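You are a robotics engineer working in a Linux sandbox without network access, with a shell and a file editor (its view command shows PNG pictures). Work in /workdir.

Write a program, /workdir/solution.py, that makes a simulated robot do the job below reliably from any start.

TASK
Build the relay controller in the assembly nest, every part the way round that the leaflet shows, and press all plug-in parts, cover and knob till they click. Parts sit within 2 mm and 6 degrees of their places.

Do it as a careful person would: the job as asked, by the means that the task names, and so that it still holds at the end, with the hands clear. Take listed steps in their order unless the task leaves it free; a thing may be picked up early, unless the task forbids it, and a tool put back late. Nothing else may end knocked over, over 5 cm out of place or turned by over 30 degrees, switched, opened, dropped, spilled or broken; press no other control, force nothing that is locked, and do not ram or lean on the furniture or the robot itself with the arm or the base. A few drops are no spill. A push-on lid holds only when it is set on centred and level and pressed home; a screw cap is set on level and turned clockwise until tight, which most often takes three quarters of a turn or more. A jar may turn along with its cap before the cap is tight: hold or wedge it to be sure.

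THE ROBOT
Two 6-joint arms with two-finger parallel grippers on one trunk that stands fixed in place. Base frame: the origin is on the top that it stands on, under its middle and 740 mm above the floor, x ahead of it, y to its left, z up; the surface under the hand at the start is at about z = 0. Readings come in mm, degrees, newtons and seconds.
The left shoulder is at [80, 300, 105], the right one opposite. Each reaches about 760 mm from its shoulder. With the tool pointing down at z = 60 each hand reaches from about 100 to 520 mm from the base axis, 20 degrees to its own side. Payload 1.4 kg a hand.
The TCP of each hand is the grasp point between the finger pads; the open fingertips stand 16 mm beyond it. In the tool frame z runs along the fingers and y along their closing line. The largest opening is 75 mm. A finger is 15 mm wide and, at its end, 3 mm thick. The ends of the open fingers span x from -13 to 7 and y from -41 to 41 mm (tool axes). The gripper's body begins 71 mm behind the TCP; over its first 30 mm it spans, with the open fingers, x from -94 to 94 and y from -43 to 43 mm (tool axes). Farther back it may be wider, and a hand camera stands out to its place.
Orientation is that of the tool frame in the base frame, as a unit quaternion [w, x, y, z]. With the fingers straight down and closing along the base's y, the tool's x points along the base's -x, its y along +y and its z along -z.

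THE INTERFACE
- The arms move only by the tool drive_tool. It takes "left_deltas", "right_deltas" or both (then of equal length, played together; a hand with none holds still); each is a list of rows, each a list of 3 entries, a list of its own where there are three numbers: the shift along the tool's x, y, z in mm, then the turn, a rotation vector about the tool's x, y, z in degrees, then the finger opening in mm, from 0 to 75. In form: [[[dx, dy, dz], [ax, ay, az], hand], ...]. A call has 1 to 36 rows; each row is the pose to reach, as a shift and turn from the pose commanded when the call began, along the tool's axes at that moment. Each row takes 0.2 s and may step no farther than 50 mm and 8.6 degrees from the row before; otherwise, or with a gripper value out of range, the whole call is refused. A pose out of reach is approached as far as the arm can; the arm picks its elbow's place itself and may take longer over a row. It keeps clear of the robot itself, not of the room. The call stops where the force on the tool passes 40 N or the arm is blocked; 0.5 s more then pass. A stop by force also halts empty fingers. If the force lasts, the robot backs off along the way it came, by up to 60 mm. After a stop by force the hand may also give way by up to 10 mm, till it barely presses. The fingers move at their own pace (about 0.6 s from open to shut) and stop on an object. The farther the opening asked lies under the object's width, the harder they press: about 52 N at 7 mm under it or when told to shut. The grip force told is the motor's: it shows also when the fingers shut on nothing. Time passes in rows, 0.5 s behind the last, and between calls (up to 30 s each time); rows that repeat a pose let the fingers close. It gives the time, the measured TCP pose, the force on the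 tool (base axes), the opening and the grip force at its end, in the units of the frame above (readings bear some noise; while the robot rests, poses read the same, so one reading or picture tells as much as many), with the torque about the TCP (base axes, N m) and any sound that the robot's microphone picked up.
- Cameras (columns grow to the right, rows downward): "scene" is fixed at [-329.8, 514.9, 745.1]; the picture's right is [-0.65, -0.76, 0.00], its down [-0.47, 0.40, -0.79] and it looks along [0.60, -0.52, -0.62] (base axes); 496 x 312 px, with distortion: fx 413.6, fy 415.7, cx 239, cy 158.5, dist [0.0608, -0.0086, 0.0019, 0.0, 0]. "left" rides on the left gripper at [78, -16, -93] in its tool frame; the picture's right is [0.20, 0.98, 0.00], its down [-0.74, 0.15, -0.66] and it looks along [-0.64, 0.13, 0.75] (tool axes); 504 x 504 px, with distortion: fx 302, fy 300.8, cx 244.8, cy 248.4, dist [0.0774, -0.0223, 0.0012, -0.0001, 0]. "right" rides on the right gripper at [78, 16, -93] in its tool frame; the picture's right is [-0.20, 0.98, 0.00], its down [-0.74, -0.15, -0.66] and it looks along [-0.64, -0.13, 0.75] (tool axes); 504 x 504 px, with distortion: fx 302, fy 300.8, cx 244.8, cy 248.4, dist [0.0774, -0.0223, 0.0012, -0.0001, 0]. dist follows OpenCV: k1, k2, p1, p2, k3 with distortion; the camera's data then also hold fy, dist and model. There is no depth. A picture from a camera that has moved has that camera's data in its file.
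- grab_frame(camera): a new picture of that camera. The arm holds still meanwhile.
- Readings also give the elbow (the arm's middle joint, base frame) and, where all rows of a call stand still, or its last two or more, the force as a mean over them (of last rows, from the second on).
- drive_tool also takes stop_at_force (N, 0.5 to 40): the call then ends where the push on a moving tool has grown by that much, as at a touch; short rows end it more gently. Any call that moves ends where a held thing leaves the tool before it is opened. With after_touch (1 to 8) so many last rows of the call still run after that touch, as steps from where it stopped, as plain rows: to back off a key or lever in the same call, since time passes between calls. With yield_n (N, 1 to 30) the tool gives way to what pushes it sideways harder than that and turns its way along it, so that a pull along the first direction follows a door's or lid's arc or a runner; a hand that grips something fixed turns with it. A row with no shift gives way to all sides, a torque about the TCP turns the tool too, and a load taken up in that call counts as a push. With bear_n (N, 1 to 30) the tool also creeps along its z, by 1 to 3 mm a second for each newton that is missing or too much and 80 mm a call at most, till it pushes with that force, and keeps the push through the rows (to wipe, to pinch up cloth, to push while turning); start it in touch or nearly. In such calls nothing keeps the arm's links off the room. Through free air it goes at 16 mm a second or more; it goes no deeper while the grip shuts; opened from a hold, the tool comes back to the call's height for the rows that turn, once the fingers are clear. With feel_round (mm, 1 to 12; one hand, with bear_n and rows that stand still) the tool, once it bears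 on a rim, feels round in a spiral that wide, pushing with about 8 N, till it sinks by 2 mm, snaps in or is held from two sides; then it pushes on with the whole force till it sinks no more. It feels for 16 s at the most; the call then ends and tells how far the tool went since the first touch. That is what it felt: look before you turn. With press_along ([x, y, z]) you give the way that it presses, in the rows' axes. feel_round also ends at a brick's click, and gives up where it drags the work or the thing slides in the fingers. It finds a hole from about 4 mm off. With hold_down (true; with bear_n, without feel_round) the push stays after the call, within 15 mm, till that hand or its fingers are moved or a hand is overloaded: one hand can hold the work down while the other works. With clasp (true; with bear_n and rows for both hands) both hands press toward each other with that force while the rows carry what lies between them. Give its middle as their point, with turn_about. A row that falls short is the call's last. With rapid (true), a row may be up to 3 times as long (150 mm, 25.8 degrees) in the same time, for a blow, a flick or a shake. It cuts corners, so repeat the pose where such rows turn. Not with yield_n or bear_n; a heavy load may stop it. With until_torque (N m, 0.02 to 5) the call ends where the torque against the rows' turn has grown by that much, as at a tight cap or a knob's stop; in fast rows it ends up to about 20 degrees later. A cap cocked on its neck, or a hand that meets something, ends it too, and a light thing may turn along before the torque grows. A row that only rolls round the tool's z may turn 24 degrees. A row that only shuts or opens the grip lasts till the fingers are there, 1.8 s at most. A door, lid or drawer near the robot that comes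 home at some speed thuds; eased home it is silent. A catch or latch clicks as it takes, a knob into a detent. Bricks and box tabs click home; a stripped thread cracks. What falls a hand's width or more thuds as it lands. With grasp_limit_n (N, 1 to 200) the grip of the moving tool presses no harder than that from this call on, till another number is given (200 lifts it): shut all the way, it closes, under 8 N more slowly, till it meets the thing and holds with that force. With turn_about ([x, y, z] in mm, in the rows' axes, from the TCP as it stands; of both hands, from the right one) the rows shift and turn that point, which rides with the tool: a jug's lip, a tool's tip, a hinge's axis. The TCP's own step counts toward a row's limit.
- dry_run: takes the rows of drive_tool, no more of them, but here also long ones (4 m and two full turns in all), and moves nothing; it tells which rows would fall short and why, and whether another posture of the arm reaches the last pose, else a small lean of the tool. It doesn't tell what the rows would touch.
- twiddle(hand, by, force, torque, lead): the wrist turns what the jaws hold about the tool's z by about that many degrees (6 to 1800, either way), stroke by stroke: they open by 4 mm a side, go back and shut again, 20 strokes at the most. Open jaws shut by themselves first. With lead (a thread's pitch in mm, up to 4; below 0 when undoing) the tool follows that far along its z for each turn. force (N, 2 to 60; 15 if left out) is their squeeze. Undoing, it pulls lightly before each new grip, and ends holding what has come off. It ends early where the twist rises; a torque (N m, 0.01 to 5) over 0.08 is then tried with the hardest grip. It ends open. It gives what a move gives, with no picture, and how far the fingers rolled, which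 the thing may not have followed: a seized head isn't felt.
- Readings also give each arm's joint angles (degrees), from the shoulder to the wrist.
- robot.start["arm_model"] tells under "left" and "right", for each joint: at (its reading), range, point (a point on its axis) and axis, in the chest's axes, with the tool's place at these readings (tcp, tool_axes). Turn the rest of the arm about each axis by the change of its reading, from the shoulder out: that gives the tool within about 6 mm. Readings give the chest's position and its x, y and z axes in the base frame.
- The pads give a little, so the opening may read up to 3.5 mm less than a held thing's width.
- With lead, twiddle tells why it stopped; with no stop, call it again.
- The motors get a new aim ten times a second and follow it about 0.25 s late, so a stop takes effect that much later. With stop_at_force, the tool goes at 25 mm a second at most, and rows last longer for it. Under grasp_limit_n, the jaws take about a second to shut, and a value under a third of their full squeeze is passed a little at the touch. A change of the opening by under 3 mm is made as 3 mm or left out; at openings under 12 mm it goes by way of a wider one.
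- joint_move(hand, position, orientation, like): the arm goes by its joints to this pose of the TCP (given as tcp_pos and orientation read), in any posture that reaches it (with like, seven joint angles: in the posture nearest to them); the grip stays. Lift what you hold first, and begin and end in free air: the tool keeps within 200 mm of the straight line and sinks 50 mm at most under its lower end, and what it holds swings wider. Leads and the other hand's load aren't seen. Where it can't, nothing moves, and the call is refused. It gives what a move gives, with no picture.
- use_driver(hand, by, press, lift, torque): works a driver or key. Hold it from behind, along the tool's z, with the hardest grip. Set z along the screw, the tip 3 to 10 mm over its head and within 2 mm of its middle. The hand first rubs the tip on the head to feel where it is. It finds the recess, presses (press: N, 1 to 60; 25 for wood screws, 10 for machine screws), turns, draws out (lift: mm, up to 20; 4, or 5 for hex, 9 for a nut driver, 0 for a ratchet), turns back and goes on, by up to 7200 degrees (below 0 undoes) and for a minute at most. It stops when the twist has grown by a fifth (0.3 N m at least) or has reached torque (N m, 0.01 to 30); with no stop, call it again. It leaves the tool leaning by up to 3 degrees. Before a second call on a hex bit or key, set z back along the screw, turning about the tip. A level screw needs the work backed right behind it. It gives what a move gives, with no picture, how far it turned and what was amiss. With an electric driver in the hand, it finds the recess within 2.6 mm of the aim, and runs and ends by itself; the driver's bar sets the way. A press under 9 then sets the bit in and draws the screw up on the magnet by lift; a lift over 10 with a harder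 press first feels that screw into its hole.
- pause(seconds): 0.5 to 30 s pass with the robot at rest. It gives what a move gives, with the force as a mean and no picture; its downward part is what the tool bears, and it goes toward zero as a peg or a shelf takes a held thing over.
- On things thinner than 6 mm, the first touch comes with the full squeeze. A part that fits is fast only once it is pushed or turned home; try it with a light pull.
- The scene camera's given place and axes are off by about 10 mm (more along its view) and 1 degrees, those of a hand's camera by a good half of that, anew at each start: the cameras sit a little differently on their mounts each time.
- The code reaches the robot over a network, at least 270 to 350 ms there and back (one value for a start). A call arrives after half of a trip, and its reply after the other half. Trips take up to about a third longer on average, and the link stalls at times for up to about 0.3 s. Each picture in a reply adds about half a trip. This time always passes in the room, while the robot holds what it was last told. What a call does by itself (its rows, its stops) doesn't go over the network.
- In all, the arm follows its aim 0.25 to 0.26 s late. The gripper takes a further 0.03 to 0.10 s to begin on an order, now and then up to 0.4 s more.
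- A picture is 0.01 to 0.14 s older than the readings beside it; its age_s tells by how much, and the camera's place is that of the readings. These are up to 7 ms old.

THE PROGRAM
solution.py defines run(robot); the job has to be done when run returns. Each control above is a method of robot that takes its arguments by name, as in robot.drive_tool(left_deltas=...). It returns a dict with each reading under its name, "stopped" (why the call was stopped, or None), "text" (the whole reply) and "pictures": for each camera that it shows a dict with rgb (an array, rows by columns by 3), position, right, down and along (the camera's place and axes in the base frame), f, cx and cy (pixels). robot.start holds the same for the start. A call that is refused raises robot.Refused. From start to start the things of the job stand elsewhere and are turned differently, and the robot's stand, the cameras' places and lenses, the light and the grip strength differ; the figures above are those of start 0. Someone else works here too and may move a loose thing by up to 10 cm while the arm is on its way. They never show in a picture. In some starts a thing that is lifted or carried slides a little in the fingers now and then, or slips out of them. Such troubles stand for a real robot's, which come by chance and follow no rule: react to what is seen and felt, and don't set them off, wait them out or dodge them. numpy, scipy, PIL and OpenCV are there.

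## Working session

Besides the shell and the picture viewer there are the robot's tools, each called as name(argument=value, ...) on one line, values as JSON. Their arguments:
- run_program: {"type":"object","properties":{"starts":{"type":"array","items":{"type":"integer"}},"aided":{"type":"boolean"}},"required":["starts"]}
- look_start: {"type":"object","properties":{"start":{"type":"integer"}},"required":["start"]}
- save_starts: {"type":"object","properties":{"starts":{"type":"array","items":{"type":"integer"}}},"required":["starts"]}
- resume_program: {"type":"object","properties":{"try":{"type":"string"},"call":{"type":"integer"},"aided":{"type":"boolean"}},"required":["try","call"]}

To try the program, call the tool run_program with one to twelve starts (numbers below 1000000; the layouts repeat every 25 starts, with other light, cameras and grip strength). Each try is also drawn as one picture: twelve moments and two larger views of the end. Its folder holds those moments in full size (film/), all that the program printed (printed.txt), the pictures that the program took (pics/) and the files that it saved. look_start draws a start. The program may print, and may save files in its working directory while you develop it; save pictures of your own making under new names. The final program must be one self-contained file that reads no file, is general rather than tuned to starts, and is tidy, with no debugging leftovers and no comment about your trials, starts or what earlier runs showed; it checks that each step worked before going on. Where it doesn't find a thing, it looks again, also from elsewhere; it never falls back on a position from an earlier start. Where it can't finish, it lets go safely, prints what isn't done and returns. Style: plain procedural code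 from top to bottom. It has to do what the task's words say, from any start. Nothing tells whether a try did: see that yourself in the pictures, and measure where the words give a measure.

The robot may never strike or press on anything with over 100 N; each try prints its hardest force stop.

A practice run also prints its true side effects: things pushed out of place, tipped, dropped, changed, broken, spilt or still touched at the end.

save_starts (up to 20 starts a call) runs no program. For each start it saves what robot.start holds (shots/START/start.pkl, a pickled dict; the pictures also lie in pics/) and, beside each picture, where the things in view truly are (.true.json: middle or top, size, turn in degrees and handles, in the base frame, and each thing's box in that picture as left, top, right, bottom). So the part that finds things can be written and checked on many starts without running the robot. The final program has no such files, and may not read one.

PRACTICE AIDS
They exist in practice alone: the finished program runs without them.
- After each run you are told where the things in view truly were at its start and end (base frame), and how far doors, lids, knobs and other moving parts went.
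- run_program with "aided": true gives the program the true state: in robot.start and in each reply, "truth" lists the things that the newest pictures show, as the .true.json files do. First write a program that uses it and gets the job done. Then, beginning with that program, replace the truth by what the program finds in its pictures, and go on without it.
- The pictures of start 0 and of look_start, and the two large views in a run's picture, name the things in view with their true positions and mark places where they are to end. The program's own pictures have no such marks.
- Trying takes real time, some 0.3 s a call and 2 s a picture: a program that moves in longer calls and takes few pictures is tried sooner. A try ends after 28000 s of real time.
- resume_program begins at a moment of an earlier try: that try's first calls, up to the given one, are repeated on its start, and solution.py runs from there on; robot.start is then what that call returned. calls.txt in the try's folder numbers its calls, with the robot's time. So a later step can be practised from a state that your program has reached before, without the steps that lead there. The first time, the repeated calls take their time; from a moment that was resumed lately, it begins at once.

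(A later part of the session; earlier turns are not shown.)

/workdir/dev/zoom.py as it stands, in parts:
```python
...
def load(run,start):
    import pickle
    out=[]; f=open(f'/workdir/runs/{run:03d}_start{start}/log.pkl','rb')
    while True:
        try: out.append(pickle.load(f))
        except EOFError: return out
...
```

```bash
cd /workdir; cat src/80_planning.py src/85_handling.py
```

```text
# ---------------------------------------------------------------- planning grasps
# A grasp is a dict: the tool's pose in the thing's frame, the width between the jaws, and a cost.

def pinches(aims, closing, width, angles, cost=0):
    """Grasps that put the pads on some points, close along x (0) or y (1) and lean by some angles from the top."""
    return [dict(tool=shift(*aim) @ yawed(90 - 90 * closing) @ pitched(angle) @ yawed(flip) @ DOWN @ shift(z=-11), width=width,
                 cost=cost + 0.3 * np.hypot(*aim[:2])) for aim in aims for angle in angles for flip in (0, 180)]


def toppler_grasps(kind):
    half, top = SHAPES[kind]["half"], SHAPES[kind]["corners"][-1, 2]
    return [grasp for closing in (1, 0) for z, angles, cost in [(top - 4.5, range(-36, 37, 12), 0), (top - 11, range(0, 360, 15), 0),
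                                                                (0.7 * top - 10.6, range(0, 360, 15), 5)]
            for grasp in pinches([(0, 0, z)], closing, 2 * half[closing], angles, cost + 25 * (1 - closing))]


LEANS = range(-60, 61, 10)
GRASPS = {kind: toppler_grasps(kind) for kind in TOPPLERS}
GRASPS.update(
    base=pinches([(x, 0, 7.5) for x in (0, -35, 35, -70, 70, -93, 93)], 1, 56, LEANS),
    board=pinches([(14.4, 0, 18)], 1, 27.4, LEANS) + pinches([(-88, 0, 11)], 1, 32, LEANS) + pinches([(88, 0, 11)], 1, 25, LEANS),
    cover=pinches([(x, 0, z) for x, z in ((0, 25), (-35, 25), (35, 25), (-64, 29), (64, 29), (-94, 8), (94, 8))], 1, 56, LEANS),
    display=pinches([(0, 0, 9.5)], 1, 44, LEANS) + pinches([(0, 0, 9.5), (0, -14, 9.5), (0, 14, 11)], 0, 40, LEANS, 10),
    knob=[dict(grasp, tool=yawed(yaw) @ grasp["tool"]) for yaw in range(0, 180, 20) for grasp in pinches([(0, 0, 10)], 1, 19.5, LEANS)])
HOVER = 32
KEEP_FREE = make_bulk([box(130, 50, (0, 50))], 500)


def lean_of(T):
    """Degrees by which the tool leans from straight down."""
    return np.degrees(np.arccos(np.clip(-T[2, 2], -1, 1)))


def strain(hand, T, gap, table, ways):
    """How awkward it is for the tool to be at T and at some poses on its way there; None where it can't be."""
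    if lean_of(T) > 66:
        return None
    postures = [joints_for(hand, P, 3) for P in [T] + ways]
    if any(q is None for q in postures):
        return None
    room = min(leeway(gripper_bulks(hand, P, gap), table, 4) for P in [T] + ways)
    links, gripper = link_bulks(true_chain(hand, postures[0])), gripper_bulks(hand, T, gap)
    if (room < 0.9 or leeway(links[2:], table) < 5 or leeway(gripper, table_of(links[:2])) < 8
            or leeway(gripper + links, table_of([(PILLARS[OTHER[hand]], np.eye(4))])) < 15):
        return None
    return 0.6 * lean_of(T) + 2 * max(0, 15 - min(map(spare, postures))) + 3 * (4 - room)


def ways_to_take(thing, T, hands=tuple(SIDE)):
    """The ways in which a thing at T can be taken, the best first: grasps with their hand and opening."""
    table, own = surroundings([thing]), table_of([(SHAPES[thing["kind"]]["bulk"], np.eye(4))])
    ways = []
    for grasp, hand in itertools.product(GRASPS[thing["kind"]], hands):
        tool = T @ grasp["tool"]
        if lean_of(tool) > 66 or joints_for(hand, tool @ shift(z=-2), 2) is None:
            continue
        for back, extra in [(0, 13), (2, 13), (0, 7), (2, 7), (3.5, 10)]:
            local = grasp["tool"] @ shift(z=-back)
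            if leeway(gripper_bulks(hand, T @ local, grasp["width"] + extra)[:4], table, 2) > 0.9:
                cost = strain(hand, T @ local, grasp["width"] + extra, table, [T @ local @ shift(z=-HOVER), raised(T @ local, 25)])
                if cost is not None and leeway(gripper_bulks(hand, local, grasp["width"] + 2), own) > 0.2:
                    ways.append(dict(grasp, tool=local, hand=hand, opening=grasp["width"] + extra,
                                     cost=grasp["cost"] + cost + 2 * back + 13 - extra + NOW["chance"].uniform(0, NOW["doubt"])))
                break
    return sorted(ways, key=lambda way: way["cost"])


def placing_strain(thing, way, T, height):
    """The strain of lowering a thing that is held in some way to T, from some height, and of letting go of it there."""
    tool = T @ way["tool"]
    return strain(way["hand"], tool, way["width"] + 6, surroundings([thing]), [raised(tool, height), tool @ shift(z=-20)])


MEETING_PLACES = [(290, 0, 190), (240, 0, 220), (300, 70, 170), (300, -70, 170), (340, 0, 240)]


def meeting(thing, giving, taking):
    """Where a thing can pass from one hand to the other, or None."""
    giver, taker = giving["hand"], taking["hand"]
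    for back in (0, 12, HOVER):
        if leeway(gripper_bulks(taker, taking["tool"] @ shift(z=-back), taking["width"] + 10),
                  table_of(gripper_bulks(giver, giving["tool"], giving["width"])), 5) < 2:
            return None
    options = []
    for place, stance in itertools.product(MEETING_PLACES, STANCES):
        T = pose(stance[:3, :3] @ taking["tool"][:3, :3].T, place)
        if lean_of(T @ giving["tool"]) < 105:
            postures = [unchain(giver, T @ giving["tool"]), unchain(taker, T @ taking["tool"])]
            if all(q is not None and spare(q) > 6 for q in postures):
                options.append((-min(25, *map(spare, postures)) + 0.01 * stride(postures[0], PARKINGS[0]), len(options), T))
    table = surroundings([thing], 20)
    for _, _, T in sorted(options)[:25]:
        postures = [(way["hand"], joints_for(way["hand"], T @ way["tool"] @ shift(z=-back), 4))
                    for way in (giving, taking) for back in (0, HOVER + 5)]
        if all(q is not None and arm_leeways(hand, q, table).min() > 20 for hand, q in postures):
            links = [link_bulks(true_chain(hand, q)) for hand, q in postures[::2]]
            if min(leeway(links[k], table_of(arm_bulks(*postures[2 - 2 * k]))) for k in (0, 1)) > 25:
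                return T
    return None


def plan_carry(thing, T, seat, height):
    """How to get a thing from T into its seat: the way to take it, and where and how to pass it on if that is needed."""
    ways = ways_to_take(thing, T)
    direct = [(way["cost"] + cost, k) for k, way in enumerate(ways) for cost in [placing_strain(thing, way, seat, height)]
              if cost is not None and lean_of(seat @ way["tool"]) < 41 and np.hypot(*moved(way["tool"], np.array([0, 0, 11]))[:2]) < 40]
    if direct:
        return ways[min(direct)[1]], None, None
    if thing["kind"] not in TOPPLERS:
        return None
    takers = [dict(grasp, hand=hand, opening=grasp["width"] + 10) for grasp in GRASPS[thing["kind"]][:14] for hand in SIDE]
    takers = [dict(way, cost=way["cost"] + cost) for way in takers for cost in [placing_strain(thing, way, seat, height)] if cost is not None]
    pairs = [(giving, taking) for giving in ways for taking in takers if giving["hand"] != taking["hand"]]
    for giving, taking in sorted(pairs, key=lambda pair: pair[0]["cost"] + 2 * pair[1]["cost"]):
        place = meeting(thing, giving, taking) if giving["cost"] < 75 else None
        if place is not None:
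            return giving, place, taking
    return None


def free_places(thing):
    """Poses in which a thing could rest on the mat, clear of the nest and of everything else; the handiest first."""
    shape, nest = SHAPES[thing["kind"]], NOW["things"]["nest"]["pose"]
    table = np.vstack([surroundings([thing], -100), table_of([(KEEP_FREE, nest)])])
    places = []
    for x, y, yaw in NOW["chance"].uniform((170, -450, 0), (560, 450, 360), (700, 3)):
        T = shift(x, y) @ yawed(yaw) @ shift(*-moved(thing["rest"], shape["middle"])[:2]) @ thing["rest"]
        room = leeway([(shape["bulk"], T)], table, 50)
        if room > 14 and (np.abs(moved(inverse(nest), T[:3, 3])[:2]) < (450, 240)).all():
            places.append((abs(x - 330) + 0.5 * abs(y) - 6 * room, len(places), T))
    return [T for _, _, T in sorted(places)]


def plan_move(thing, ways, seat, height):
    """One of some ways to hold a thing and a free place to lay it: one from which it can go to its seat, if possible."""
    fallback, tested = None, 0
    for T in free_places(thing):
        way = next((way for way in ways if placing_strain(thing, way, T, 25) is not None), None)
        if way:
            fallback, tested = fallback or (way, T), tested + 1
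            if plan_carry(thing, T, seat, height):
                return way, T
        if tested > 12:
            break
    return fallback
# ---------------------------------------------------------------- handling

FINGERTIPS = np.array([(0, 0, 16.0)])


def follow_hands():
    for hand, thing in NOW["held"].items():
        thing["pose"] = tool_pose(hand) @ thing["grip"]


def sight(thing, picture, spread=(2.5, 2.5, 1.5, 1, 1, 2)):
    """A thing's pose as one picture shows it, and the share of its edges that were found."""
    follow_hands()
    T, quality, _ = fit(views_of(thing["name"], [picture]), SHAPES[thing["kind"]], thing["pose"], spread, (7, 4, 2.5, 1.4, 0.8))
    return T, quality


def sight_held(hand, picture):
    """Learns from the hand's own picture how a thing sits between its fingers, even if it has slid."""
    thing, pads = held_by(hand), tool_pose(hand, picture["joints"]) @ shift(z=10)
    follow_hands()
    views, shape, widths = views_of(thing["name"], [picture]), SHAPES[thing["kind"]], (7, 4, 2.5, 1.4, 0.8)
    expected = pads @ shift(z=-10) @ thing["grip"]
    T, best, _ = fit(views, shape, expected, (2, 0.6, 2, 0.7, 0.5, 0.7), widths, pads)
    for attempt in range(1 if best > 0.72 else 12):
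        slid = twist(NOW["chance"].normal(size=6) * (4, 0, 4, 0, 0.15, 0) * (attempt > 0))
        other, quality, _ = fit(views, shape, pads @ slid @ inverse(pads) @ expected, (3, 0.6, 3, 2, 5, 2), widths, pads)
        if quality > best + 0.05 or quality > best and apart(other, expected)[1] > 5:
            T, best = other, quality
    say("   held q %.2f" % best, np.round(untwist(inverse(pads) @ T @ inverse(expected) @ pads) * [1, 1, 1, 57, 57, 57], 1))
    if best < 0.35:
        raise Trouble(f"the {thing['name']} doesn't sit between the fingers as it should")
    thing["grip"] = shift(z=10) @ inverse(pads) @ T
    follow_hands()


def held_by(hand):
    """The thing that a hand holds. If it has slipped out, it is thought to lie below the hand."""
    thing = NOW["held"][hand]
    if NOW["gap"][hand] < 0.5 * thing["width"]:
        del NOW["held"][hand]
        record(thing["name"], shift(*tool_pose(hand)[:2, 3]) @ RESTS[thing["kind"]][0])
        raise Trouble(f"the {thing['name']} slipped out of the fingers")
    return thing


def reach(hand, T, opening=None):
    """Goes through free air to a tool pose."""
    q = joints_for(hand, T, 0)
    if q is None:
        raise Trouble(f"the {hand} arm can't reach that far")
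    if stride(q, NOW["joints"][hand]) > 40:
        travel(hand, q, opening)
    else:
        glide(hand, T, opening=opening)


def close_on(thing, way):
    """Brings the open fingers round a thing, by sight, and closes them; gives its pose in the tool frame."""
    hand, T = way["hand"], thing["pose"]
    for _ in range(3):
        reach(hand, T @ way["tool"] @ shift(z=-HOVER), way["opening"])
        T, quality = sight(thing, snap(hand), (4, 4, 4, 0.7, 0.7, 0.7) if "grip" in thing else (2.5, 2.5, 1, 0.7, 0.7, 1.5))
        off = untwist(inverse(tool_pose(hand) @ shift(z=HOVER)) @ T @ way["tool"])
        say("   hover q %.2f" % quality, np.round(off * [1, 1, 1, 57, 57, 57], 1))
        if quality < 0.4:
            raise Trouble(f"the {thing['name']} isn't where it was")
        if np.linalg.norm(off[:2]) < 7:
            break
    settle(hand, T @ way["tool"], FINGERTIPS, 1.8)
    off = untwist(inverse(T @ way["tool"]) @ tool_pose(hand))
    set_jaws(hand, 0, grasp_limit_n=45)
    say("   closed", np.round(off * [1, 1, 1, 57, 57, 57], 1), NOW["gap"][hand], way["width"])
    if not -4 < NOW["gap"][hand] - way["width"] < 2.5:
        draw_back(hand, way["opening"], HOVER)
        raise Trouble(f"the fingers missed the {thing['name']}")
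    return shift(-off[0], 0, -off[2]) @ inverse(way["tool"])


def draw_back(hand, opening, distance):
    set_jaws(hand, opening)
    glide(hand, tool_pose(hand) @ shift(z=-distance))


def take(thing, way):
    """Picks a thing up."""
    hand = way["hand"]
    grip = close_on(thing, way)
    NOW["held"][hand] = record(thing["name"], thing["pose"])
    NOW["held"][hand].update(grip=grip, width=way["width"])
    glide(hand, raised(tool_pose(hand), 25))
    sight_held(hand, snap(hand))


def pass_on(giver, place, taking):
    """Passes the held thing to the other hand."""
    thing = held_by(giver)
    reach(giver, place @ inverse(thing["grip"]))
    sight_held(giver, snap(giver))
    grip = close_on(thing, taking)
    opening = thing["width"] + 12
    thing.update(grip=grip, width=taking["width"])
    NOW["held"] = {taking["hand"]: thing}
    draw_back(giver, opening, HOVER)
    sight_held(taking["hand"], snap(taking["hand"]))


def let_go(hand, T):
    """Opens the fingers and draws them back; the thing is thought to stay at T."""
    thing = NOW["held"].pop(hand)
    placed = record(thing["name"], T)
    draw_back(hand, thing["width"] + 7, 20)
    return placed


def lay_down(hand, T):
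    reach(hand, raised(T, 25) @ inverse(held_by(hand)["grip"]))
    sight_held(hand, snap(hand))
    glide(hand, raised(T, -1) @ inverse(held_by(hand)["grip"]), 6)
    let_go(hand, T)
```

```bash
cd /workdir; cat src/90_job.py; cat exp/full.py exp/feel.py; cat build.sh; cat dev/dbg.py dev/logger.py dev/brief.sh dev/ed.py
```

```text
# ---------------------------------------------------------------- the job

# For each part: its seat in the nest's frame, the thing by which it is lined up, and the heights above the seat
# at which that is done. It first touches a little below the last of them.
SEATS = {"base": (shift(z=8), "nest", (18, 11)),
         "board": (shift(z=14), "nest", (19, 11)),
         "yellow relay": (shift(RELAY_XS[0], 0, 16), "board", (16, 8)),
         "teal relay": (shift(RELAY_XS[1], 0, 16), "board", (16, 8)),
         "second yellow relay": (shift(RELAY_XS[2], 0, 16), "board", (16, 8)),
         "fuse": (shift(FUSE_X, 0, 16.3), "board", (16, 8)),
         "display": (shift(48, 0, 28), "board", (18, 10)),
         "cover": (shift(z=16), "nest", (58, 22, 14)),
         "knob": (shift(48, -12, 56), "cover", (17, 9)),
         "orange plug": (shift(88, 0, 23.8), "cover", (18, 10)),
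         "green plug": (shift(-88, 0, 23.8) @ yawed(180), "cover", (18, 10))}
LAID_IN = ("base", "board")


def seat_of(name):
    return NOW["things"]["nest"]["pose"] @ SEATS[name][0]


def seen_seat(name, picture):
    """A part's seat as one picture shows it."""
    anchor = SEATS[name][1]
    T, quality = sight(NOW["things"][anchor], picture, (2.5, 2.5, 1.5, 0.5, 0.5, 0.7))
    say("   anchor q %.2f" % quality, (T - NOW["things"][anchor]["pose"])[:3, 3])
    if quality < 0.4:
        raise Trouble(f"the {anchor} isn't where it was")
    return T @ inverse(SEATS[anchor][0] if anchor in SEATS else np.eye(4)) @ SEATS[name][0]


def put_aside(name):
    """Lays a part on a free place, from which it can be built in."""
    thing = NOW["things"][name]
    ways = [dict(hand=hand, tool=inverse(thing["grip"]), width=thing["width"]) for hand in NOW["held"]]
    move = plan_move(thing, ways or ways_to_take(thing, thing["pose"])[:12], seat_of(name), SEATS[name][2][0])
    if move is None:
        raise Trouble(f"the {name} can't be moved")
    say("move", name, move[0]["hand"], move[0].get("cost"), move[1][:3, 3])
    if not ways:
        take(thing, move[0])
    lay_down(move[0]["hand"], move[1])


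def clear_nest():
    """Moves the parts that lie on the nest or against it."""
    nest = NOW["things"]["nest"]
    for _ in range(6):
        picture = look_at(middle_of(nest), 260)
        refresh(picture)
        gather(PARTS, [picture])
        zone = table_of([(KEEP_FREE, nest["pose"])])

        def in_the_way(name):
            return leeway([(SHAPES[kind_of(name)]["bulk"], NOW["things"][name]["pose"])], zone) < 0

        names = [name for name in PARTS[1:] if name in NOW["things"] and in_the_way(name)]
        if not names:
            return
        for name in names:
            locate(name)
            if in_the_way(name):
                put_aside(name)
    raise Trouble("the nest can't be cleared")


def fetch(name):
    """Gets a part into a hand that can build it in, laying it elsewhere first if need be."""
    for _ in range(4):
        thing = locate(name)
        plan = plan_carry(thing, thing["pose"], seat_of(name), SEATS[name][2][0])
        if plan is None:
            put_aside(name)
            continue
        way, place, taking = plan
        say("carry", name, way["hand"], "cost %.0f" % way["cost"], "handover" if taking else "direct")
        mark("plan " + name)
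        take(thing, way)
        if taking:
            pass_on(way["hand"], place, taking)
        return
    raise Trouble(f"the {name} can't be brought to its seat")


def misfit(name, T, seat):
    """How far the part at T is from its seat: sideways at most, and upward at most."""
    corners = SHAPES[kind_of(name)]["corners"]
    off = moved(T, corners[::2]) - moved(seat, corners[::2])
    if name == "knob":
        off = (T - seat)[None, :3, 3]
    say("   misfit", np.round(untwist(inverse(seat) @ T) * [1, 1, 1, 57, 57, 57], 1))
    return np.linalg.norm(off[:, :2], axis=1).max(), off[:, 2].max()


def insert(name):
    """Puts the held part into its seat by sight and feel, and lets go of it there."""
    hand, heights = next(iter(NOW["held"])), SEATS[name][2]
    thing, seat = held_by(hand), seat_of(name)
    underside = SHAPES[thing["kind"]]["corners"][::2]
    reach(hand, raised(seat, heights[0]) @ inverse(thing["grip"]))
    for attempt in range(4):
        for height in heights:
            picture = snap(hand)
            sight_held(hand, picture)
            seat = seen_seat(name, picture)
            settle(hand, raised(seat, height) @ inverse(thing["grip"]), moved(thing["grip"], underside), 1.0 if height == heights[-1] else 2.5)
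        mark("lined " + name)
        if name == "base" and attempt < 2:
            glide(hand, raised(seat, -6) @ inverse(thing["grip"]), 4)
        else:
            send({hand: [NOW["command"][hand]] * 3}, bear_n=10 if name in LAID_IN else 30, feel_round=3,
                 press_along=(-tool_pose(hand)[2, :3]).tolist())
        restate(hand)
        picture = snap(hand)
        sight_held(hand, picture)
        seat = seen_seat(name, picture)
        sideways, upward = misfit(name, thing["pose"], seat)
        if NOW["clicks"] or sideways < 3 and upward < 3:
            let_go(hand, seat_of(name))["built"] = True
            return
        glide(hand, raised(tool_pose(hand), heights[-2] - upward))
    raise Trouble(f"the {name} doesn't go in")


def press_home(name):
    """Presses on a part with the closed fingertips."""
    thing = NOW["things"][name]
    spot = moved(thing["pose"], np.array((0, 8, 20.3) if name == "display" else (0, 0, SHAPES[thing["kind"]]["corners"][-1, 2])))
    table = surroundings([thing])
    tools = [(hand, shift(*spot) @ stance @ shift(z=-16)) for hand in SIDE for stance in STANCES if lean_of(stance) < 20]
    costs = [(strain(hand, T, 0, table, [raised(T, 18)]), k) for k, (hand, T) in enumerate(tools)]
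    hand, T = tools[min([(cost + 0.02 * stride(joints_for(*tools[k]), NOW["joints"][tools[k][0]]), k) for cost, k in costs if cost is not None])[1]]
    glide(hand, raised(tool_pose(hand), 12))
    reach(hand, raised(T, 18), 0)
    T = seen_seat(name, snap(hand)) @ inverse(thing["pose"]) @ T
    settle(hand, raised(T, 5), FINGERTIPS, 1.5)
    glide(hand, raised(T, -2), 4)
    push(hand, FINGERTIPS[0], [(0, 0, -force) for force in range(4, 37, 4)])
    glide(hand, raised(T, 18))


def build_in(name):
    if name == "base":
        clear_nest()
    fetch(name)
    mark("held " + name)
    NOW["clicks"] = 0
    insert(name)
    for _ in range(3):
        if name in LAID_IN or NOW["clicks"]:
            return
        press_home(name)
    NOW["things"][name]["built"] = False
    raise Trouble(f"the {name} doesn't click")


def free_hands():
    """Lays aside what is still held."""
    for hand in list(NOW["held"]):
        set_jaws(hand, 0)
        put_aside(held_by(hand)["name"])


def assemble(names):
    for name in names:
        for attempt in range(4):
            try:
                NOW["doubt"] = 12 * attempt
                free_hands()
                build_in(name)
                mark("built " + name)
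                break
            except Trouble as trouble:
                say("TROUBLE", trouble)
                mark("trouble " + name)
        else:
            return name
    return None
def run(robot):
    robot=Logged(robot)
    try:
        begin(robot); survey(); mark('survey')
        left=assemble(PARTS); say('LEFT',left)
        for hand in SIDE: travel(hand,PARKINGS[0])
    except Exception: say(_tb.format_exc())
import os
def run(robot):
    n=int(os.getcwd().split('start')[-1])
    robot=Logged(robot); restore(robot,13,n,'lined yellow relay'); note(robot.start)
    hand=next(iter(NOW['held'])); thing=NOW['held'][hand]; board=NOW['things']['board']
    def look():
        p=snap(hand); sight_held(hand,p,(1,.5,1.5,1,3,1)); T,q=sight(board,p,(2.5, 2.5, 1.5, 0.5, 0.5, 0.7))
        say('off',q,untwist(inverse(T@SEATS['yellow relay'][1])@thing['pose'])*[1,1,1,57,57,57]); return T
    T=look(); tool=T@SEATS['yellow relay'][1]@inverse(thing['grip'])
    glide(hand,raised(tool,7),4); look()
    down=inverse(tool_pose(hand))[:3,:3]@[0,0,-1]
    st=send({hand:[NOW['command'][hand]]*3},bear_n=25,feel_round=3,press_along=down.tolist())
    say(st,NOW['reply']['text'],list(NOW['reply'])); look()
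    restate(hand); say(NOW['reply']['text'][:300]); look()
#!/bin/bash
# build.sh [experiment file]  -> lib.py (library only) and solution.py
cd /workdir
python - "$@" <<'P'
import glob,sys
lib='\n\n'.join(open(f).read() for f in sorted(glob.glob('src/*.py')))
open("dev/lib.py","w").write(lib+"\n\nLOUD=[]\ndef say(*a): LOUD and print(*a)\ndef mark(*a): pass\n")
import re
if sys.argv[1:]==['final']: lib=''.join(l for l in lib.splitlines(True) if not re.match(r'\s*(say|mark)\(',l))
if len(sys.argv)>1: open('solution.py','w').write(lib if sys.argv[1]=='final' else lib+'\n\n'+open('dev/logger.py').read()+'\n\n'+open(sys.argv[1]).read())
P
from lib import *
import lib,pickle,time,sys
from zoom import zoom,tile,load,frames
np.set_printoptions(precision=2,suppress=True,linewidth=200)
def overlay(pic,scene,cam=None,box=None,s=400,gamma=.8,ks=None,pad=10):
    cam=camera_pose(pic) if cam is None else cam; sc=[(m,inverse(cam)@T) for m,T in scene]
    SS=[edge_samples(pic,*sc[k],sc[:k]+sc[k+1:]) for k in (ks or range(len(sc)))]; SS=[S for S in SS if S is not None]
    if box is None:
        if SS: p=np.vstack([S['pixels'] for S in SS]); box=np.r_[p.min(0)-pad,p.max(0)+pad].astype(int)
        else: box=np.array([0,0,504,504])
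    box=np.array(box)
    if s>50: s=s/max(box[2]-box[0],box[3]-box[1])
    im=zoom(pic['rgb'],[int(b) for b in box],s,gamma,grid=0)
    for S in SS:
        for p,h in zip((S['pixels']-box[:2]+.5)*s-.5,S['coloured']): cv2.circle(im,(int(p[0]*16),int(p[1]*16)),12,(255,0,255) if h else (0,255,255),-1,cv2.LINE_AA,4)
    return im
def label(im,t): cv2.putText(im,str(t),(3,14),0,.5,(255,0,0),1); return im
class Start:
    def __init__(s,L): s.start=L[0][2]
def replay(run,n,tags=None):
    """{tag: (state at the mark, pictures taken since the previous mark)}"""
    L=load(run,n); begin(Start(L)); out={}; raw=[]
    for name,k,r in L[1:]:
        if name=='grab_frame': raw.append((r['pictures'][k['camera']],k['camera'],dict(NOW['joints']),dict(NOW['gap'])))
        elif name=='mark':
            if tags is None or k['tag'] in tags: out[k['tag']]=(r,raw)
            raw=[]
        elif isinstance(r,dict) and 'left_tcp_pos' in r: note(r)
    return out
def enter(state,raw=()):
    NOW.update(pickle.loads(pickle.dumps(state))); keep=dict(NOW['joints']),dict(NOW['gap']); P=[]
    for p,h,j,g in raw:
        NOW['joints'],NOW['gap']=j,g; P.append(develop(p,h))
    NOW['joints'],NOW['gap']=keep
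    return P
def marks(run,n):
    """list of (tag, call, state, raw pictures since the previous mark)"""
    L=load(run,n); begin(Start(L)); out=[]; raw=[]
    for name,k,r in L[1:]:
        if name=='grab_frame': raw.append((r['pictures'][k['camera']],k['camera'],dict(NOW['joints']),dict(NOW['gap'])))
        elif name=='mark': out.append((k['tag'],k['call'],r,raw)); raw=[]
        elif isinstance(r,dict) and 'left_tcp_pos' in r: note(r)
    return out
def at(run,n,call,M={}):
    if (run,n) not in M: M.clear(); M[run,n]=marks(run,n)
    tag,c,st,raw=next(m for m in M[run,n] if m[1]>=call); return enter(st,raw)
def scene_of(*names): return [(SHAPES[NOW['things'][k]['kind']],NOW['things'][k]['pose']) for k in names]
# ---- development logging
import pickle as _pk, time as _tm, traceback as _tb
np.set_printoptions(precision=2,suppress=True,linewidth=200)
class Logged:
    def __init__(s,r): s.r=r; s.start=r.start; s.Refused=r.Refused; s.n=0; s.f=open('log.pkl','wb'); _pk.dump(('start',{},r.start),s.f); s.t0=_tm.time()
    def mark(s,tag):
        _pk.dump(('mark',dict(tag=tag,call=s.n),{k:v for k,v in NOW.items() if k!='robot'}),s.f); s.f.flush()
        say('##',tag,'real',round(_tm.time()-s.t0),'cpu',round(_tm.process_time()))
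    def __getattr__(s,name):
        def f(**k):
            try: r=getattr(s.r,name)(**k)
            except s.Refused as e:
                _pk.dump((name,k,str(e)),s.f); s.f.flush(); say('REFUSED',name,e); raise
            s.n+=1; _pk.dump((name,k,r),s.f); s.f.flush(); return r
        return f
def restore(robot,run,start,tag):
    f=open(f'/workdir/runs/{run:03d}_start{start}/log.pkl','rb')
    while True:
        n,k,r=_pk.load(f)
        if n=='mark' and k['tag']==tag: break
    NOW.clear(); NOW.update(r,robot=robot); robot.n=k['call']
_dbg=open('dbg.txt','w')
def say(*a): print('%4d %5.0f'%(NOW['robot'].n,NOW['reply']['t']),*a,file=_dbg,flush=True)
def mark(tag): NOW['robot'].mark(tag)
#!/bin/bash
# brief.sh run [start] : key lines of the logs
for d in /workdir/runs/$(printf %03d $1)_start${2:-*}; do echo "== $d"; grep -E 'misfit|TROUBLE|stopped|heard|## built|carry|move |LEFT|Error|blank|press' $d/dbg.txt | grep -v 'sank and bears' | sed 's/  */ /g; s/real.*//; s/; the commanded.*//' | cut -c1-110; done
def sub(f,a,b,n=1):
    p='/workdir/src/'+f; s=open(p).read(); assert a in s,(f,a); open(p,'w').write(s.replace(a,b) if n==0 else s.replace(a,b,n))
def between(f,a,b,new):
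    p='/workdir/src/'+f; s=open(p).read(); i=s.index(a); j=s.index(b,i) if b else len(s); open(p,'w').write(s[:i]+new+s[j:])
```

```bash
cd /workdir; ls runs/017_start1 runs/017_start1/film | head -40; cut -c1-170 runs/017_start1/dbg.txt | sed 's/  */ /g' | sed -n 1,170p
```

```text
runs/017_start1:
calls.txt
dbg.txt
film
film.png
log.pkl
pics
printed.txt
solution.py

runs/017_start1/film:
00_0s.png
01_23s.png
02_59s.png
03_85s.png
04_118s.png
05_153s.png
06_185s.png
07_244s.png
08_319s.png
09_405s.png
10_514s.png
11_612s.png
 20 27 ## survey real 49 cpu 11
 24 43 base 1 left q 0.85 lead 56 [176.8 95.6 -2.3] [-0. -0.03 1. ]
 24 43 carry base left cost 16 direct
 24 43 ## plan base real 61 cpu 12
 27 54 hover q 0.85 [ 0.2 3.9 0.3 -0.2 -0. 0.2]
 28 56 settled 0 [ 0.32 -0.49 -0.04]
 30 59 closed [ 0.6 -0.2 -0. 0.1 0. 0.1] 55.4 56
 32 60 held q 0.83 [ 0.7 -0. -0.5 0.1 0. -0. ]
 32 60 ## held base real 76 cpu 12
 34 67 held q 0.83 [-0. -0. 0.2 0.1 0.1 0. ]
 34 67 anchor q 0.89 [1.67 0.3 0.18]
 36 70 settled 1 [ 0.89 -0.51 0.95]
 37 70 held q 0.81 [-0. 0. -0. 0. -0. -0.]
 37 70 anchor q 0.89 [ 0.57 -0.78 -0.2 ]
 41 75 settled 3 [-0.02 -0.6 0.25]
 41 75 ## lined base real 93 cpu 12
 44 78 held q 0.75 [ 0. 0. 0.1 -0.1 0.1 -0. ]
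 44 78 anchor q 0.88 [ 1.64 -0.55 -0.09]
 44 78 misfit [-0.1 -0.2 1.1 0.2 -0.2 -0. ]
 46 82 ## built base real 100 cpu 13
 48 85 board 1 left q 0.73 lead 928 [404.3 322.2 -0.9] [0.01 0. 1. ]
 48 85 carry board left cost 4 direct
 48 85 ## plan board real 104 cpu 13
 50 92 hover q 0.83 [-3.8 -1.6 0.5 0.2 0.2 0.9]
 51 95 settled 0 [ 0.29 -1.21 -0.8 ]
 53 98 closed [ 1.2 0.3 -0.8 0.1 0.2 -0. ] 27.5 27.4
 55 99 held q 0.85 [ 1.4 -0.1 -0.1 -0.1 -0.2 -0.2]
 55 99 ## held board real 116 cpu 13
 57 103 held q 0.84 [ 0. 0. -0.1 -0.1 0.1 -0. ]
 57 103 anchor q 0.89 [ 0.59 -0.25 0.57]
 58 105 settled 0 [-0.2 0.62 2.81]
 59 105 held q 0.83 [ 0. 0.1 0. 0.5 -0. 0. ]
 59 105 anchor q 0.89 [0.98 0.64 0.36]
 60 107 settled 0 [0.26 0.37 1.96]
 60 107 ## lined board real 125 cpu 14
 61 118 stopped: stopped in row 3 (left hand): it sank and bears again, or is held from two sides; the commanded pose is now the measured one [1.5, -0.2, -7.5]
 63 119 held q 0.71 [ 0. -0. 0. -0. 0.1 0.1]
 63 119 anchor q 0.88 [1.33 0.23 0.1 ]
 63 119 misfit [-1. 0. 0.9 -0.1 0.3 0.1]
 65 123 ## built board real 143 cpu 15
 67 127 yellow relay 1 left q 0.81 lead 25 [ 157.5 -140.1 5.3] [1. 0.09 0.01]
 70 137 yellow relay 2 left q 0.78 lead 114 [ 156.2 -139.4 7.8] [ 1. 0.02 -0.02]
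 70 137 carry yellow relay right cost 23 handover
 70 137 ## plan yellow relay real 155 cpu 16
 74 154 hover q 0.83 [ 6.7 2.3 2.4 0. 0.7 -0.7]
 76 156 hover q 0.83 [ 3.8 5.1 1.1 -0.8 0.3 0.2]
 81 163 settled 4 [ 0.9 -1.42 -0.5 ]
 83 165 closed [-0.9 -1.1 -0.8 0.5 -0.2 -0.2] 27.8 29.0
 85 167 held q 0.77 [ 0.6 -0.3 0.2 -0.1 -0.1 0.4]
 87 175 held q 0.79 [-0. 0.1 -0.1 0.1 -0.1 0.1]
 89 180 hover q 0.86 [-5.5 1.8 0.2 -0.2 0.4 0.3]
 90 183 settled 0 [-0.31 -0.82 0.93]
 92 185 closed [ 1.2 0.3 -0. 0. 0.1 -0.1] 28.1 29.0
 95 188 held q 0.78 [-2.6 0.5 2.1 -0.5 -0.1 0.2]
 95 188 ## held yellow relay real 203 cpu 17
 98 196 held q 0.84 [ 1. -0.3 -1.1 -0.1 0.4 0.5]
 98 196 anchor q 0.74 [ 1.36 2.02 -0.13]
 99 198 settled 0 [0.12 1.12 0.44]
 100 198 held q 0.84 [ 0.3 -0.1 -0.3 0.3 0.1 0.3]
 100 198 anchor q 0.73 [ 1.33 1.73 -0.17]
 101 200 settled 0 [-0.13 0.73 0.12]
 101 200 ## lined yellow relay real 221 cpu 18
 104 219 held q 0.83 [-0. -0. -0.1 0.2 -0. 0.1]
 104 219 anchor q 0.78 [1.56 1.45 0.19]
 104 219 misfit [-0.1 -0.3 2.3 0.4 -0.2 -0.3]
 109 224 anchor q 0.74 [1.27 0.85 1.13]
 110 226 settled 0 [0.17 0.12 0.31]
 112 231 heard snap
 113 232 ## built yellow relay real 274 cpu 18
 115 236 teal relay 1 left q 0.61 lead 30 [397.2 -92. 6.1] [ 1. -0.05 -0.06]
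 118 249 teal relay 2 right q 0.62 lead 81 [397.7 -91.9 5.8] [1. 0.01 0.04]
 118 249 carry teal relay right cost 23 handover
 118 249 ## plan teal relay real 289 cpu 20
 120 254 hover q 0.60 [ 5. 0.9 4.5 0.2 0.8 -0.9]
 127 264 settled 6 [ 0.45 -2.29 -1.91]
 129 267 closed [-1.4 -0.8 -2.4 0.5 -0.5 -0.1] 27.8 29.0
 131 268 held q 0.73 [ 2.1 -0.6 0.1 -0.2 -0.1 1.1]
 133 275 held q 0.78 [ 0.2 -0.1 -0.4 -0.1 -0.2 0.2]
 135 281 hover q 0.82 [-3.3 2.3 1.1 -0.2 0.5 0.3]
 136 283 settled 0 [ 0.19 -1.33 0.72]
 138 286 closed [ 1.3 0.3 -0.8 0.1 0.1 0. ] 28.1 29.0
 141 289 held q 0.80 [-1.3 0.1 1.7 -0.5 0.2 0.5]
 141 289 ## held teal relay real 326 cpu 21
 144 297 held q 0.84 [ 0.5 -0.1 -0.7 0.2 0.6 0.1]
 144 297 anchor q 0.64 [1.5 2.23 0.41]
 145 298 settled 0 [ 0.78 -0.53 -1.17]
 146 298 held q 0.85 [ 0.2 0. -0.3 0.1 0.3 -0.2]
 146 298 anchor q 0.76 [1.67 1.98 0.04]
 148 302 settled 1 [ 0.84 -0.28 -0.33]
 148 302 ## lined teal relay real 345 cpu 21
 151 321 held q 0.83 [-0.4 0. 0.4 -0.3 0.3 0.1]
 151 321 anchor q 0.74 [1.62 2.38 0.17]
 151 321 misfit [ 1.4 2.5 4.6 0.9 -0.6 -0.2]
 153 322 held q 0.83 [ 0.5 -0.1 -0.7 0.2 0.1 -0. ]
 153 322 anchor q 0.75 [1.49 2.21 0.43]
 154 324 settled 0 [-0.33 0.59 0.05]
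 155 324 held q 0.84 [ 0.1 0. -0. 0.1 0.2 0.1]
 155 324 anchor q 0.64 [0.86 1.45 0.12]
 156 326 settled 0 [-0.56 0.37 0.28]
 156 326 ## lined teal relay real 402 cpu 22
 159 345 held q 0.84 [-0.8 0.1 0.9 -0.1 0.2 0.1]
 159 345 anchor q 0.64 [1.58 1.86 0.46]
 159 345 misfit [-0. 0. 0.7 1. 0.6 0.1]
 164 351 anchor q 0.72 [1.55 1.24 0.62]
 165 353 settled 0 [ 0.78 0.52 -0.56]
 167 358 heard snap
 168 359 ## built teal relay real 472 cpu 22
 170 362 second yellow relay 1 left q 0.82 lead 43 [442.9 25.4 4.7] [ 1. 0. -0.]
 172 370 second yellow relay 2 left q 0.82 lead 135 [444. 26.6 5.2] [ 1. 0. -0.01]
 172 370 carry second yellow relay right cost 25 handover
 172 370 ## plan second yellow relay real 482 cpu 24
 175 378 hover q 0.85 [-1.8 -5.5 4. 0.1 -0.3 -0.2]
 182 388 settled 6 [-3.06 0.29 -0.06]
 184 391 closed [-1.7 -2.3 0.4 0.5 -0.6 -0.1] 12.2 29.0
 186 394 TROUBLE the fingers missed the second yellow relay
 186 394 ## trouble second yellow relay real 502 cpu 24
 188 396 second yellow relay blank 0.40
 190 401 second yellow relay 1 right q 0.84 lead 72 [446.3 28.3 11.4] [0. 1. 0.01]
 192 405 second yellow relay 2 right q 0.85 lead 203 [446.7 27.5 12.1] [0.01 1. 0. ]
 192 405 carry second yellow relay left cost 59 handover
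 192 405 ## plan second yellow relay real 518 cpu 26
 195 415 hover q 0.78 [ 1.4 -0.7 3.9 -1. -0.3 -1.1]
 196 417 settled 0 [0.63 0.6 0.93]
 198 420 closed [ 0.9 -0. 0.9 -0.1 0. 0. ] 12.2 12.5
 200 421 held q 0.77 [ 0.1 0.2 -4.8 0.4 -0.1 0.6]
 202 425 held q 0.78 [ 0.6 -0.3 -0.8 0.2 -0.3 -0.4]
 204 430 TROUBLE the right arm was stopped on its way: None
 204 430 ## trouble second yellow relay real 542 cpu 26
 206 432 move second yellow relay left None [430.81 10.88 14.5 ]
 208 436 held q 0.78 [-0.1 0.1 0.1 -0.2 0.1 0.4]
 213 444 second yellow relay 1 left q 0.85 lead 15 [433. 13.3 10.6] [-0.01 1. 0.01]
 215 450 second yellow relay 2 left q 0.84 lead 75 [432.4 12. 12.8] [0. 1. 0.]
 215 450 carry second yellow relay left cost 61 handover
 215 450 ## plan second yellow relay real 562 cpu 29
 217 459 hover q 0.79 [-0. 1.5 5.9 -2. 0. -1.2]
 218 462 settled 0 [ 0.52 -0.51 0.18]
 220 464 closed [-0.4 0.5 -0. -0.4 -0. 0.1] 12.2 12.5
 222 466 held q 0.77 [-1.2 0.1 -0.1 0.3 -5.8 1.3]
 224 469 held q 0.70 [-0.1 0.2 2.2 0.8 8.4 -0.2]
 226 475 hover q 0.82 [-1.8 -1.7 5.3 0.8 -0.2 -0.3]
 227 477 settled 0 [-0.54 -0.7 0.61]
 229 480 closed [ 0.6 0. 0.9 -0.3 0.1 0.4] 28.1 29.0
 232 482 held q 0.72 [ 0.7 -0.3 0.1 0.5 0.1 0. ]
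 232 482 ## held second yellow relay real 600 cpu 31
 235 492 held q 0.76 [ 0.8 0.3 -0.8 0.4 0.1 0.1]
 235 492 anchor q 0.50 [1.04 1.34 0.73]
 236 494 settled 0 [ 0.96 -0.05 -0.55]
 237 494 held q 0.76 [-0. -0. 0. 0.2 0. 0.2]
 237 494 anchor q 0.50 [1.91 0.78 1.6 ]
 238 496 settled 0 [-0.36 -0.63 0.93]
 238 496 ## lined second yellow relay real 622 cpu 32
 241 515 held q 0.75 [ 0.2 0.2 -0.6 0. -0.2 0.1]
 241 515 anchor q 0.48 [1.14 1.1 0.84]
 241 515 misfit [-2.2 1.2 6. 1.9 3.9 -0.2]
 243 517 held q 0.73 [ 0.2 -0. 0. 0.1 0.1 0.2]
 243 517 anchor q 0.47 [ 2.37 -0.01 0.94]
 244 518 settled 0 [ 1.22 1.37 -1.59]
 245 518 held q 0.75 [-0. -0.1 0. -0.1 0. 0.1]
 245 518 anchor q 0.55 [2.55 0.39 1.14]
 252 527 settled 6 [ 1.15 -0.22 0.54]
 252 527 ## lined second yellow relay real 708 cpu 32
 255 547 held q 0.83 [ 0.4 0.1 -0.5 -0. 0.2 0. ]
 255 547 anchor q 0.48 [0.83 0.65 1.37]
 255 547 misfit [-1.4 1.1 3.1 0.8 2.5 -0.2]
 257 549 held q 0.75 [-0.2 -0. 0.2 -0.1 0.1 -0. ]
 257 549 anchor q 0.51 [ 0.82 -0.16 0.73]
 258 551 settled 0 [-1.25 1.69 -0.44]
 259 551 held q 0.76 [-0.2 -0.1 0.3 0. -0. 0.1]
 259 551 anchor q 0.53 [-0.1 0.41 0.92]
 260 553 settled 0 [-0.07 0.44 -0.85]
```

```bash
cd /workdir; python - <<'P'
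import json,glob
f=sorted(glob.glob('shots/1/pics/*true.json'))
print(f)
d=json.load(open(f[0]))
for t in (d if isinstance(d,list) else d.get('things',d)): print(str(t)[:330])
P
cat dev/lay.py; dev/brief.sh 17 11 | head -60; cat runs/017_start1/printed.txt | head -20
```

```text
['shots/1/pics/000_left.true.json', 'shots/1/pics/000_right.true.json', 'shots/1/pics/000_scene.true.json']
{'name': 'dark grey housing base', 'centre': [185.0, 88.0, 7.0], 'size': [213.0, 56.0, 14.0], 'yaw': 103.0, 'tilt': 0, 'foot_top_z': [0.0, 14.0]}
{'name': 'blue main board', 'centre': [415.0, 311.0, 13.0], 'size': [192.0, 44.0, 27.0], 'yaw': -67.0, 'tilt': 0, 'foot_top_z': [0.0, 27.0], 'box': [121, 114, 406, 230]}
{'name': 'yellow plug-in relay', 'centre': [436.0, 4.0, 7.0], 'size': [13.0, 29.0, 30.0], 'yaw': 46.0, 'tilt': 90, 'foot_top_z': [0.0, 13.0]}
{'name': 'teal plug-in relay', 'centre': [407.0, -114.0, 7.0], 'size': [13.0, 29.0, 30.0], 'yaw': 126.0, 'tilt': 90, 'foot_top_z': [0.0, 13.0]}
{'name': 'yellow plug-in relay', 'centre': [173.0, -144.0, 7.0], 'size': [13.0, 29.0, 30.0], 'yaw': 173.0, 'tilt': 90, 'foot_top_z': [0.0, 13.0]}
{'name': 'red fuse carrier', 'centre': [317.0, -268.0, 5.0], 'size': [10.0, 32.0, 27.0], 'yaw': -72.0, 'tilt': 90, 'foot_top_z': [0.0, 10.0]}
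{'name': 'orange terminal plug', 'centre': [491.0, -123.0, 7.0], 'size': [13.0, 24.0, 27.0], 'yaw': 33.0, 'tilt': 90, 'foot_top_z': [0.0, 13.0]}
{'name': 'small display board', 'centre': [469.0, -204.0, 18.0], 'size': [40.0, 44.0, 35.0], 'yaw': -98.0, 'tilt': 0, 'foot_top_z': [0.0, 35.0]}
{'name': 'pale grey housing cover', 'centre': [207.0, 366.0, 20.0], 'size': [204.0, 56.0, 39.0], 'yaw': -95.0, 'tilt': 0, 'foot_top_z': [0.0, 39.0]}
{'name': 'black knob', 'centre': [400.0, 55.0, 8.0], 'size': [20.0, 20.0, 16.0], 'yaw': -98.0, 'tilt': 0, 'foot_top_z': [0.0, 16.0]}
{'name': 'foam kit tray', 'centre': [300.0, -140.0, 7.0], 'size': [176.0, 112.0, 14.0], 'yaw': -90.0, 'tilt': 0, 'foot_top_z': [0.0, 14.0]}
{'name': 'controller leaflet', 'centre': [618.0, 150.0, 133.0], 'size': [420.0, 193.0, 265.0], 'yaw': -89.0, 'tilt': 0, 'foot_top_z': [0.0, 265.0], 'box': [-22, 256, 287, 514]}
{'name': 'finished goods bin', 'centre': [635.0, -370.0, 30.0], 'size': [150.0, 110.0, 60.0], 'yaw': -90.0, 'tilt': 0, 'foot_top_z': [0.0, 60.0]}
import json,glob,numpy as np
SH={'dark grey housing base':'base','blue main board':'board','yellow plug-in relay':'yellow','teal plug-in relay':'teal','red fuse carrier':'fuse','green terminal plug':'green','orange terminal plug':'orange','small display board':'display','pale grey housing cover':'cover','black knob':'knob','foam kit tray':'tray','controller leaflet':'leaflet','finished goods bin':'bin'}
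def things(n):
    out={}
    for f in sorted(glob.glob(f'/workdir/shots/{n}/pics/*.true.json')):
        for t in json.load(open(f))['things']:
            out[(SH.get(t['name'],t['name']),)+tuple(t['centre'])]=t
    return [(k[0],t) for k,t in out.items()]
== /workdir/runs/017_start11
 24 41 carry base right cost 2 direct
 27 52 TROUBLE the base isn't where it was
 31 57 carry base right cost 7 direct
 48 79 misfit [ 1.6 0.5 1.1 0.2 -0.3 -0.2]
 50 82 ## built base 
 52 84 carry board left cost 10 direct
 74 135 misfit [-0.9 2.1 1.3 0.5 0.1 0.4]
 76 139 ## built board 
 81 152 carry yellow relay right cost 13 handover
 105 204 heard snap
 107 205 misfit [ 3.2 1. -2.2 -0.4 -2.6 -0.4]
 109 208 ## built yellow relay 
 113 217 carry teal relay right cost 14 handover
 138 263 TROUBLE the fingers missed the teal relay
 140 265 move teal relay right None [315.26 123.26 6.25]
 150 285 carry teal relay left cost 20 handover
 171 325 TROUBLE the fingers missed the teal relay
 173 327 move teal relay left None [318.23 137.93 6.25]
 183 350 carry teal relay left cost 30 handover
 220 432 misfit [ 1.3 0.3 3.3 2.1 -1.2 -1.6]
 233 462 misfit [ 1.3 0.5 3.7 0.6 0.2 -0.3]
 247 492 misfit [ 2.8 -0.5 6.5 -0.6 -0.9 -0.8]
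 261 523 misfit [ 2.4 -0.6 6.9 -0.9 -0.8 -1. ]
 262 525 TROUBLE the teal relay doesn't go in
 264 527 TROUBLE the teal relay can't be moved
 264 527 LEFT teal relay
 266 534 heard thud
```

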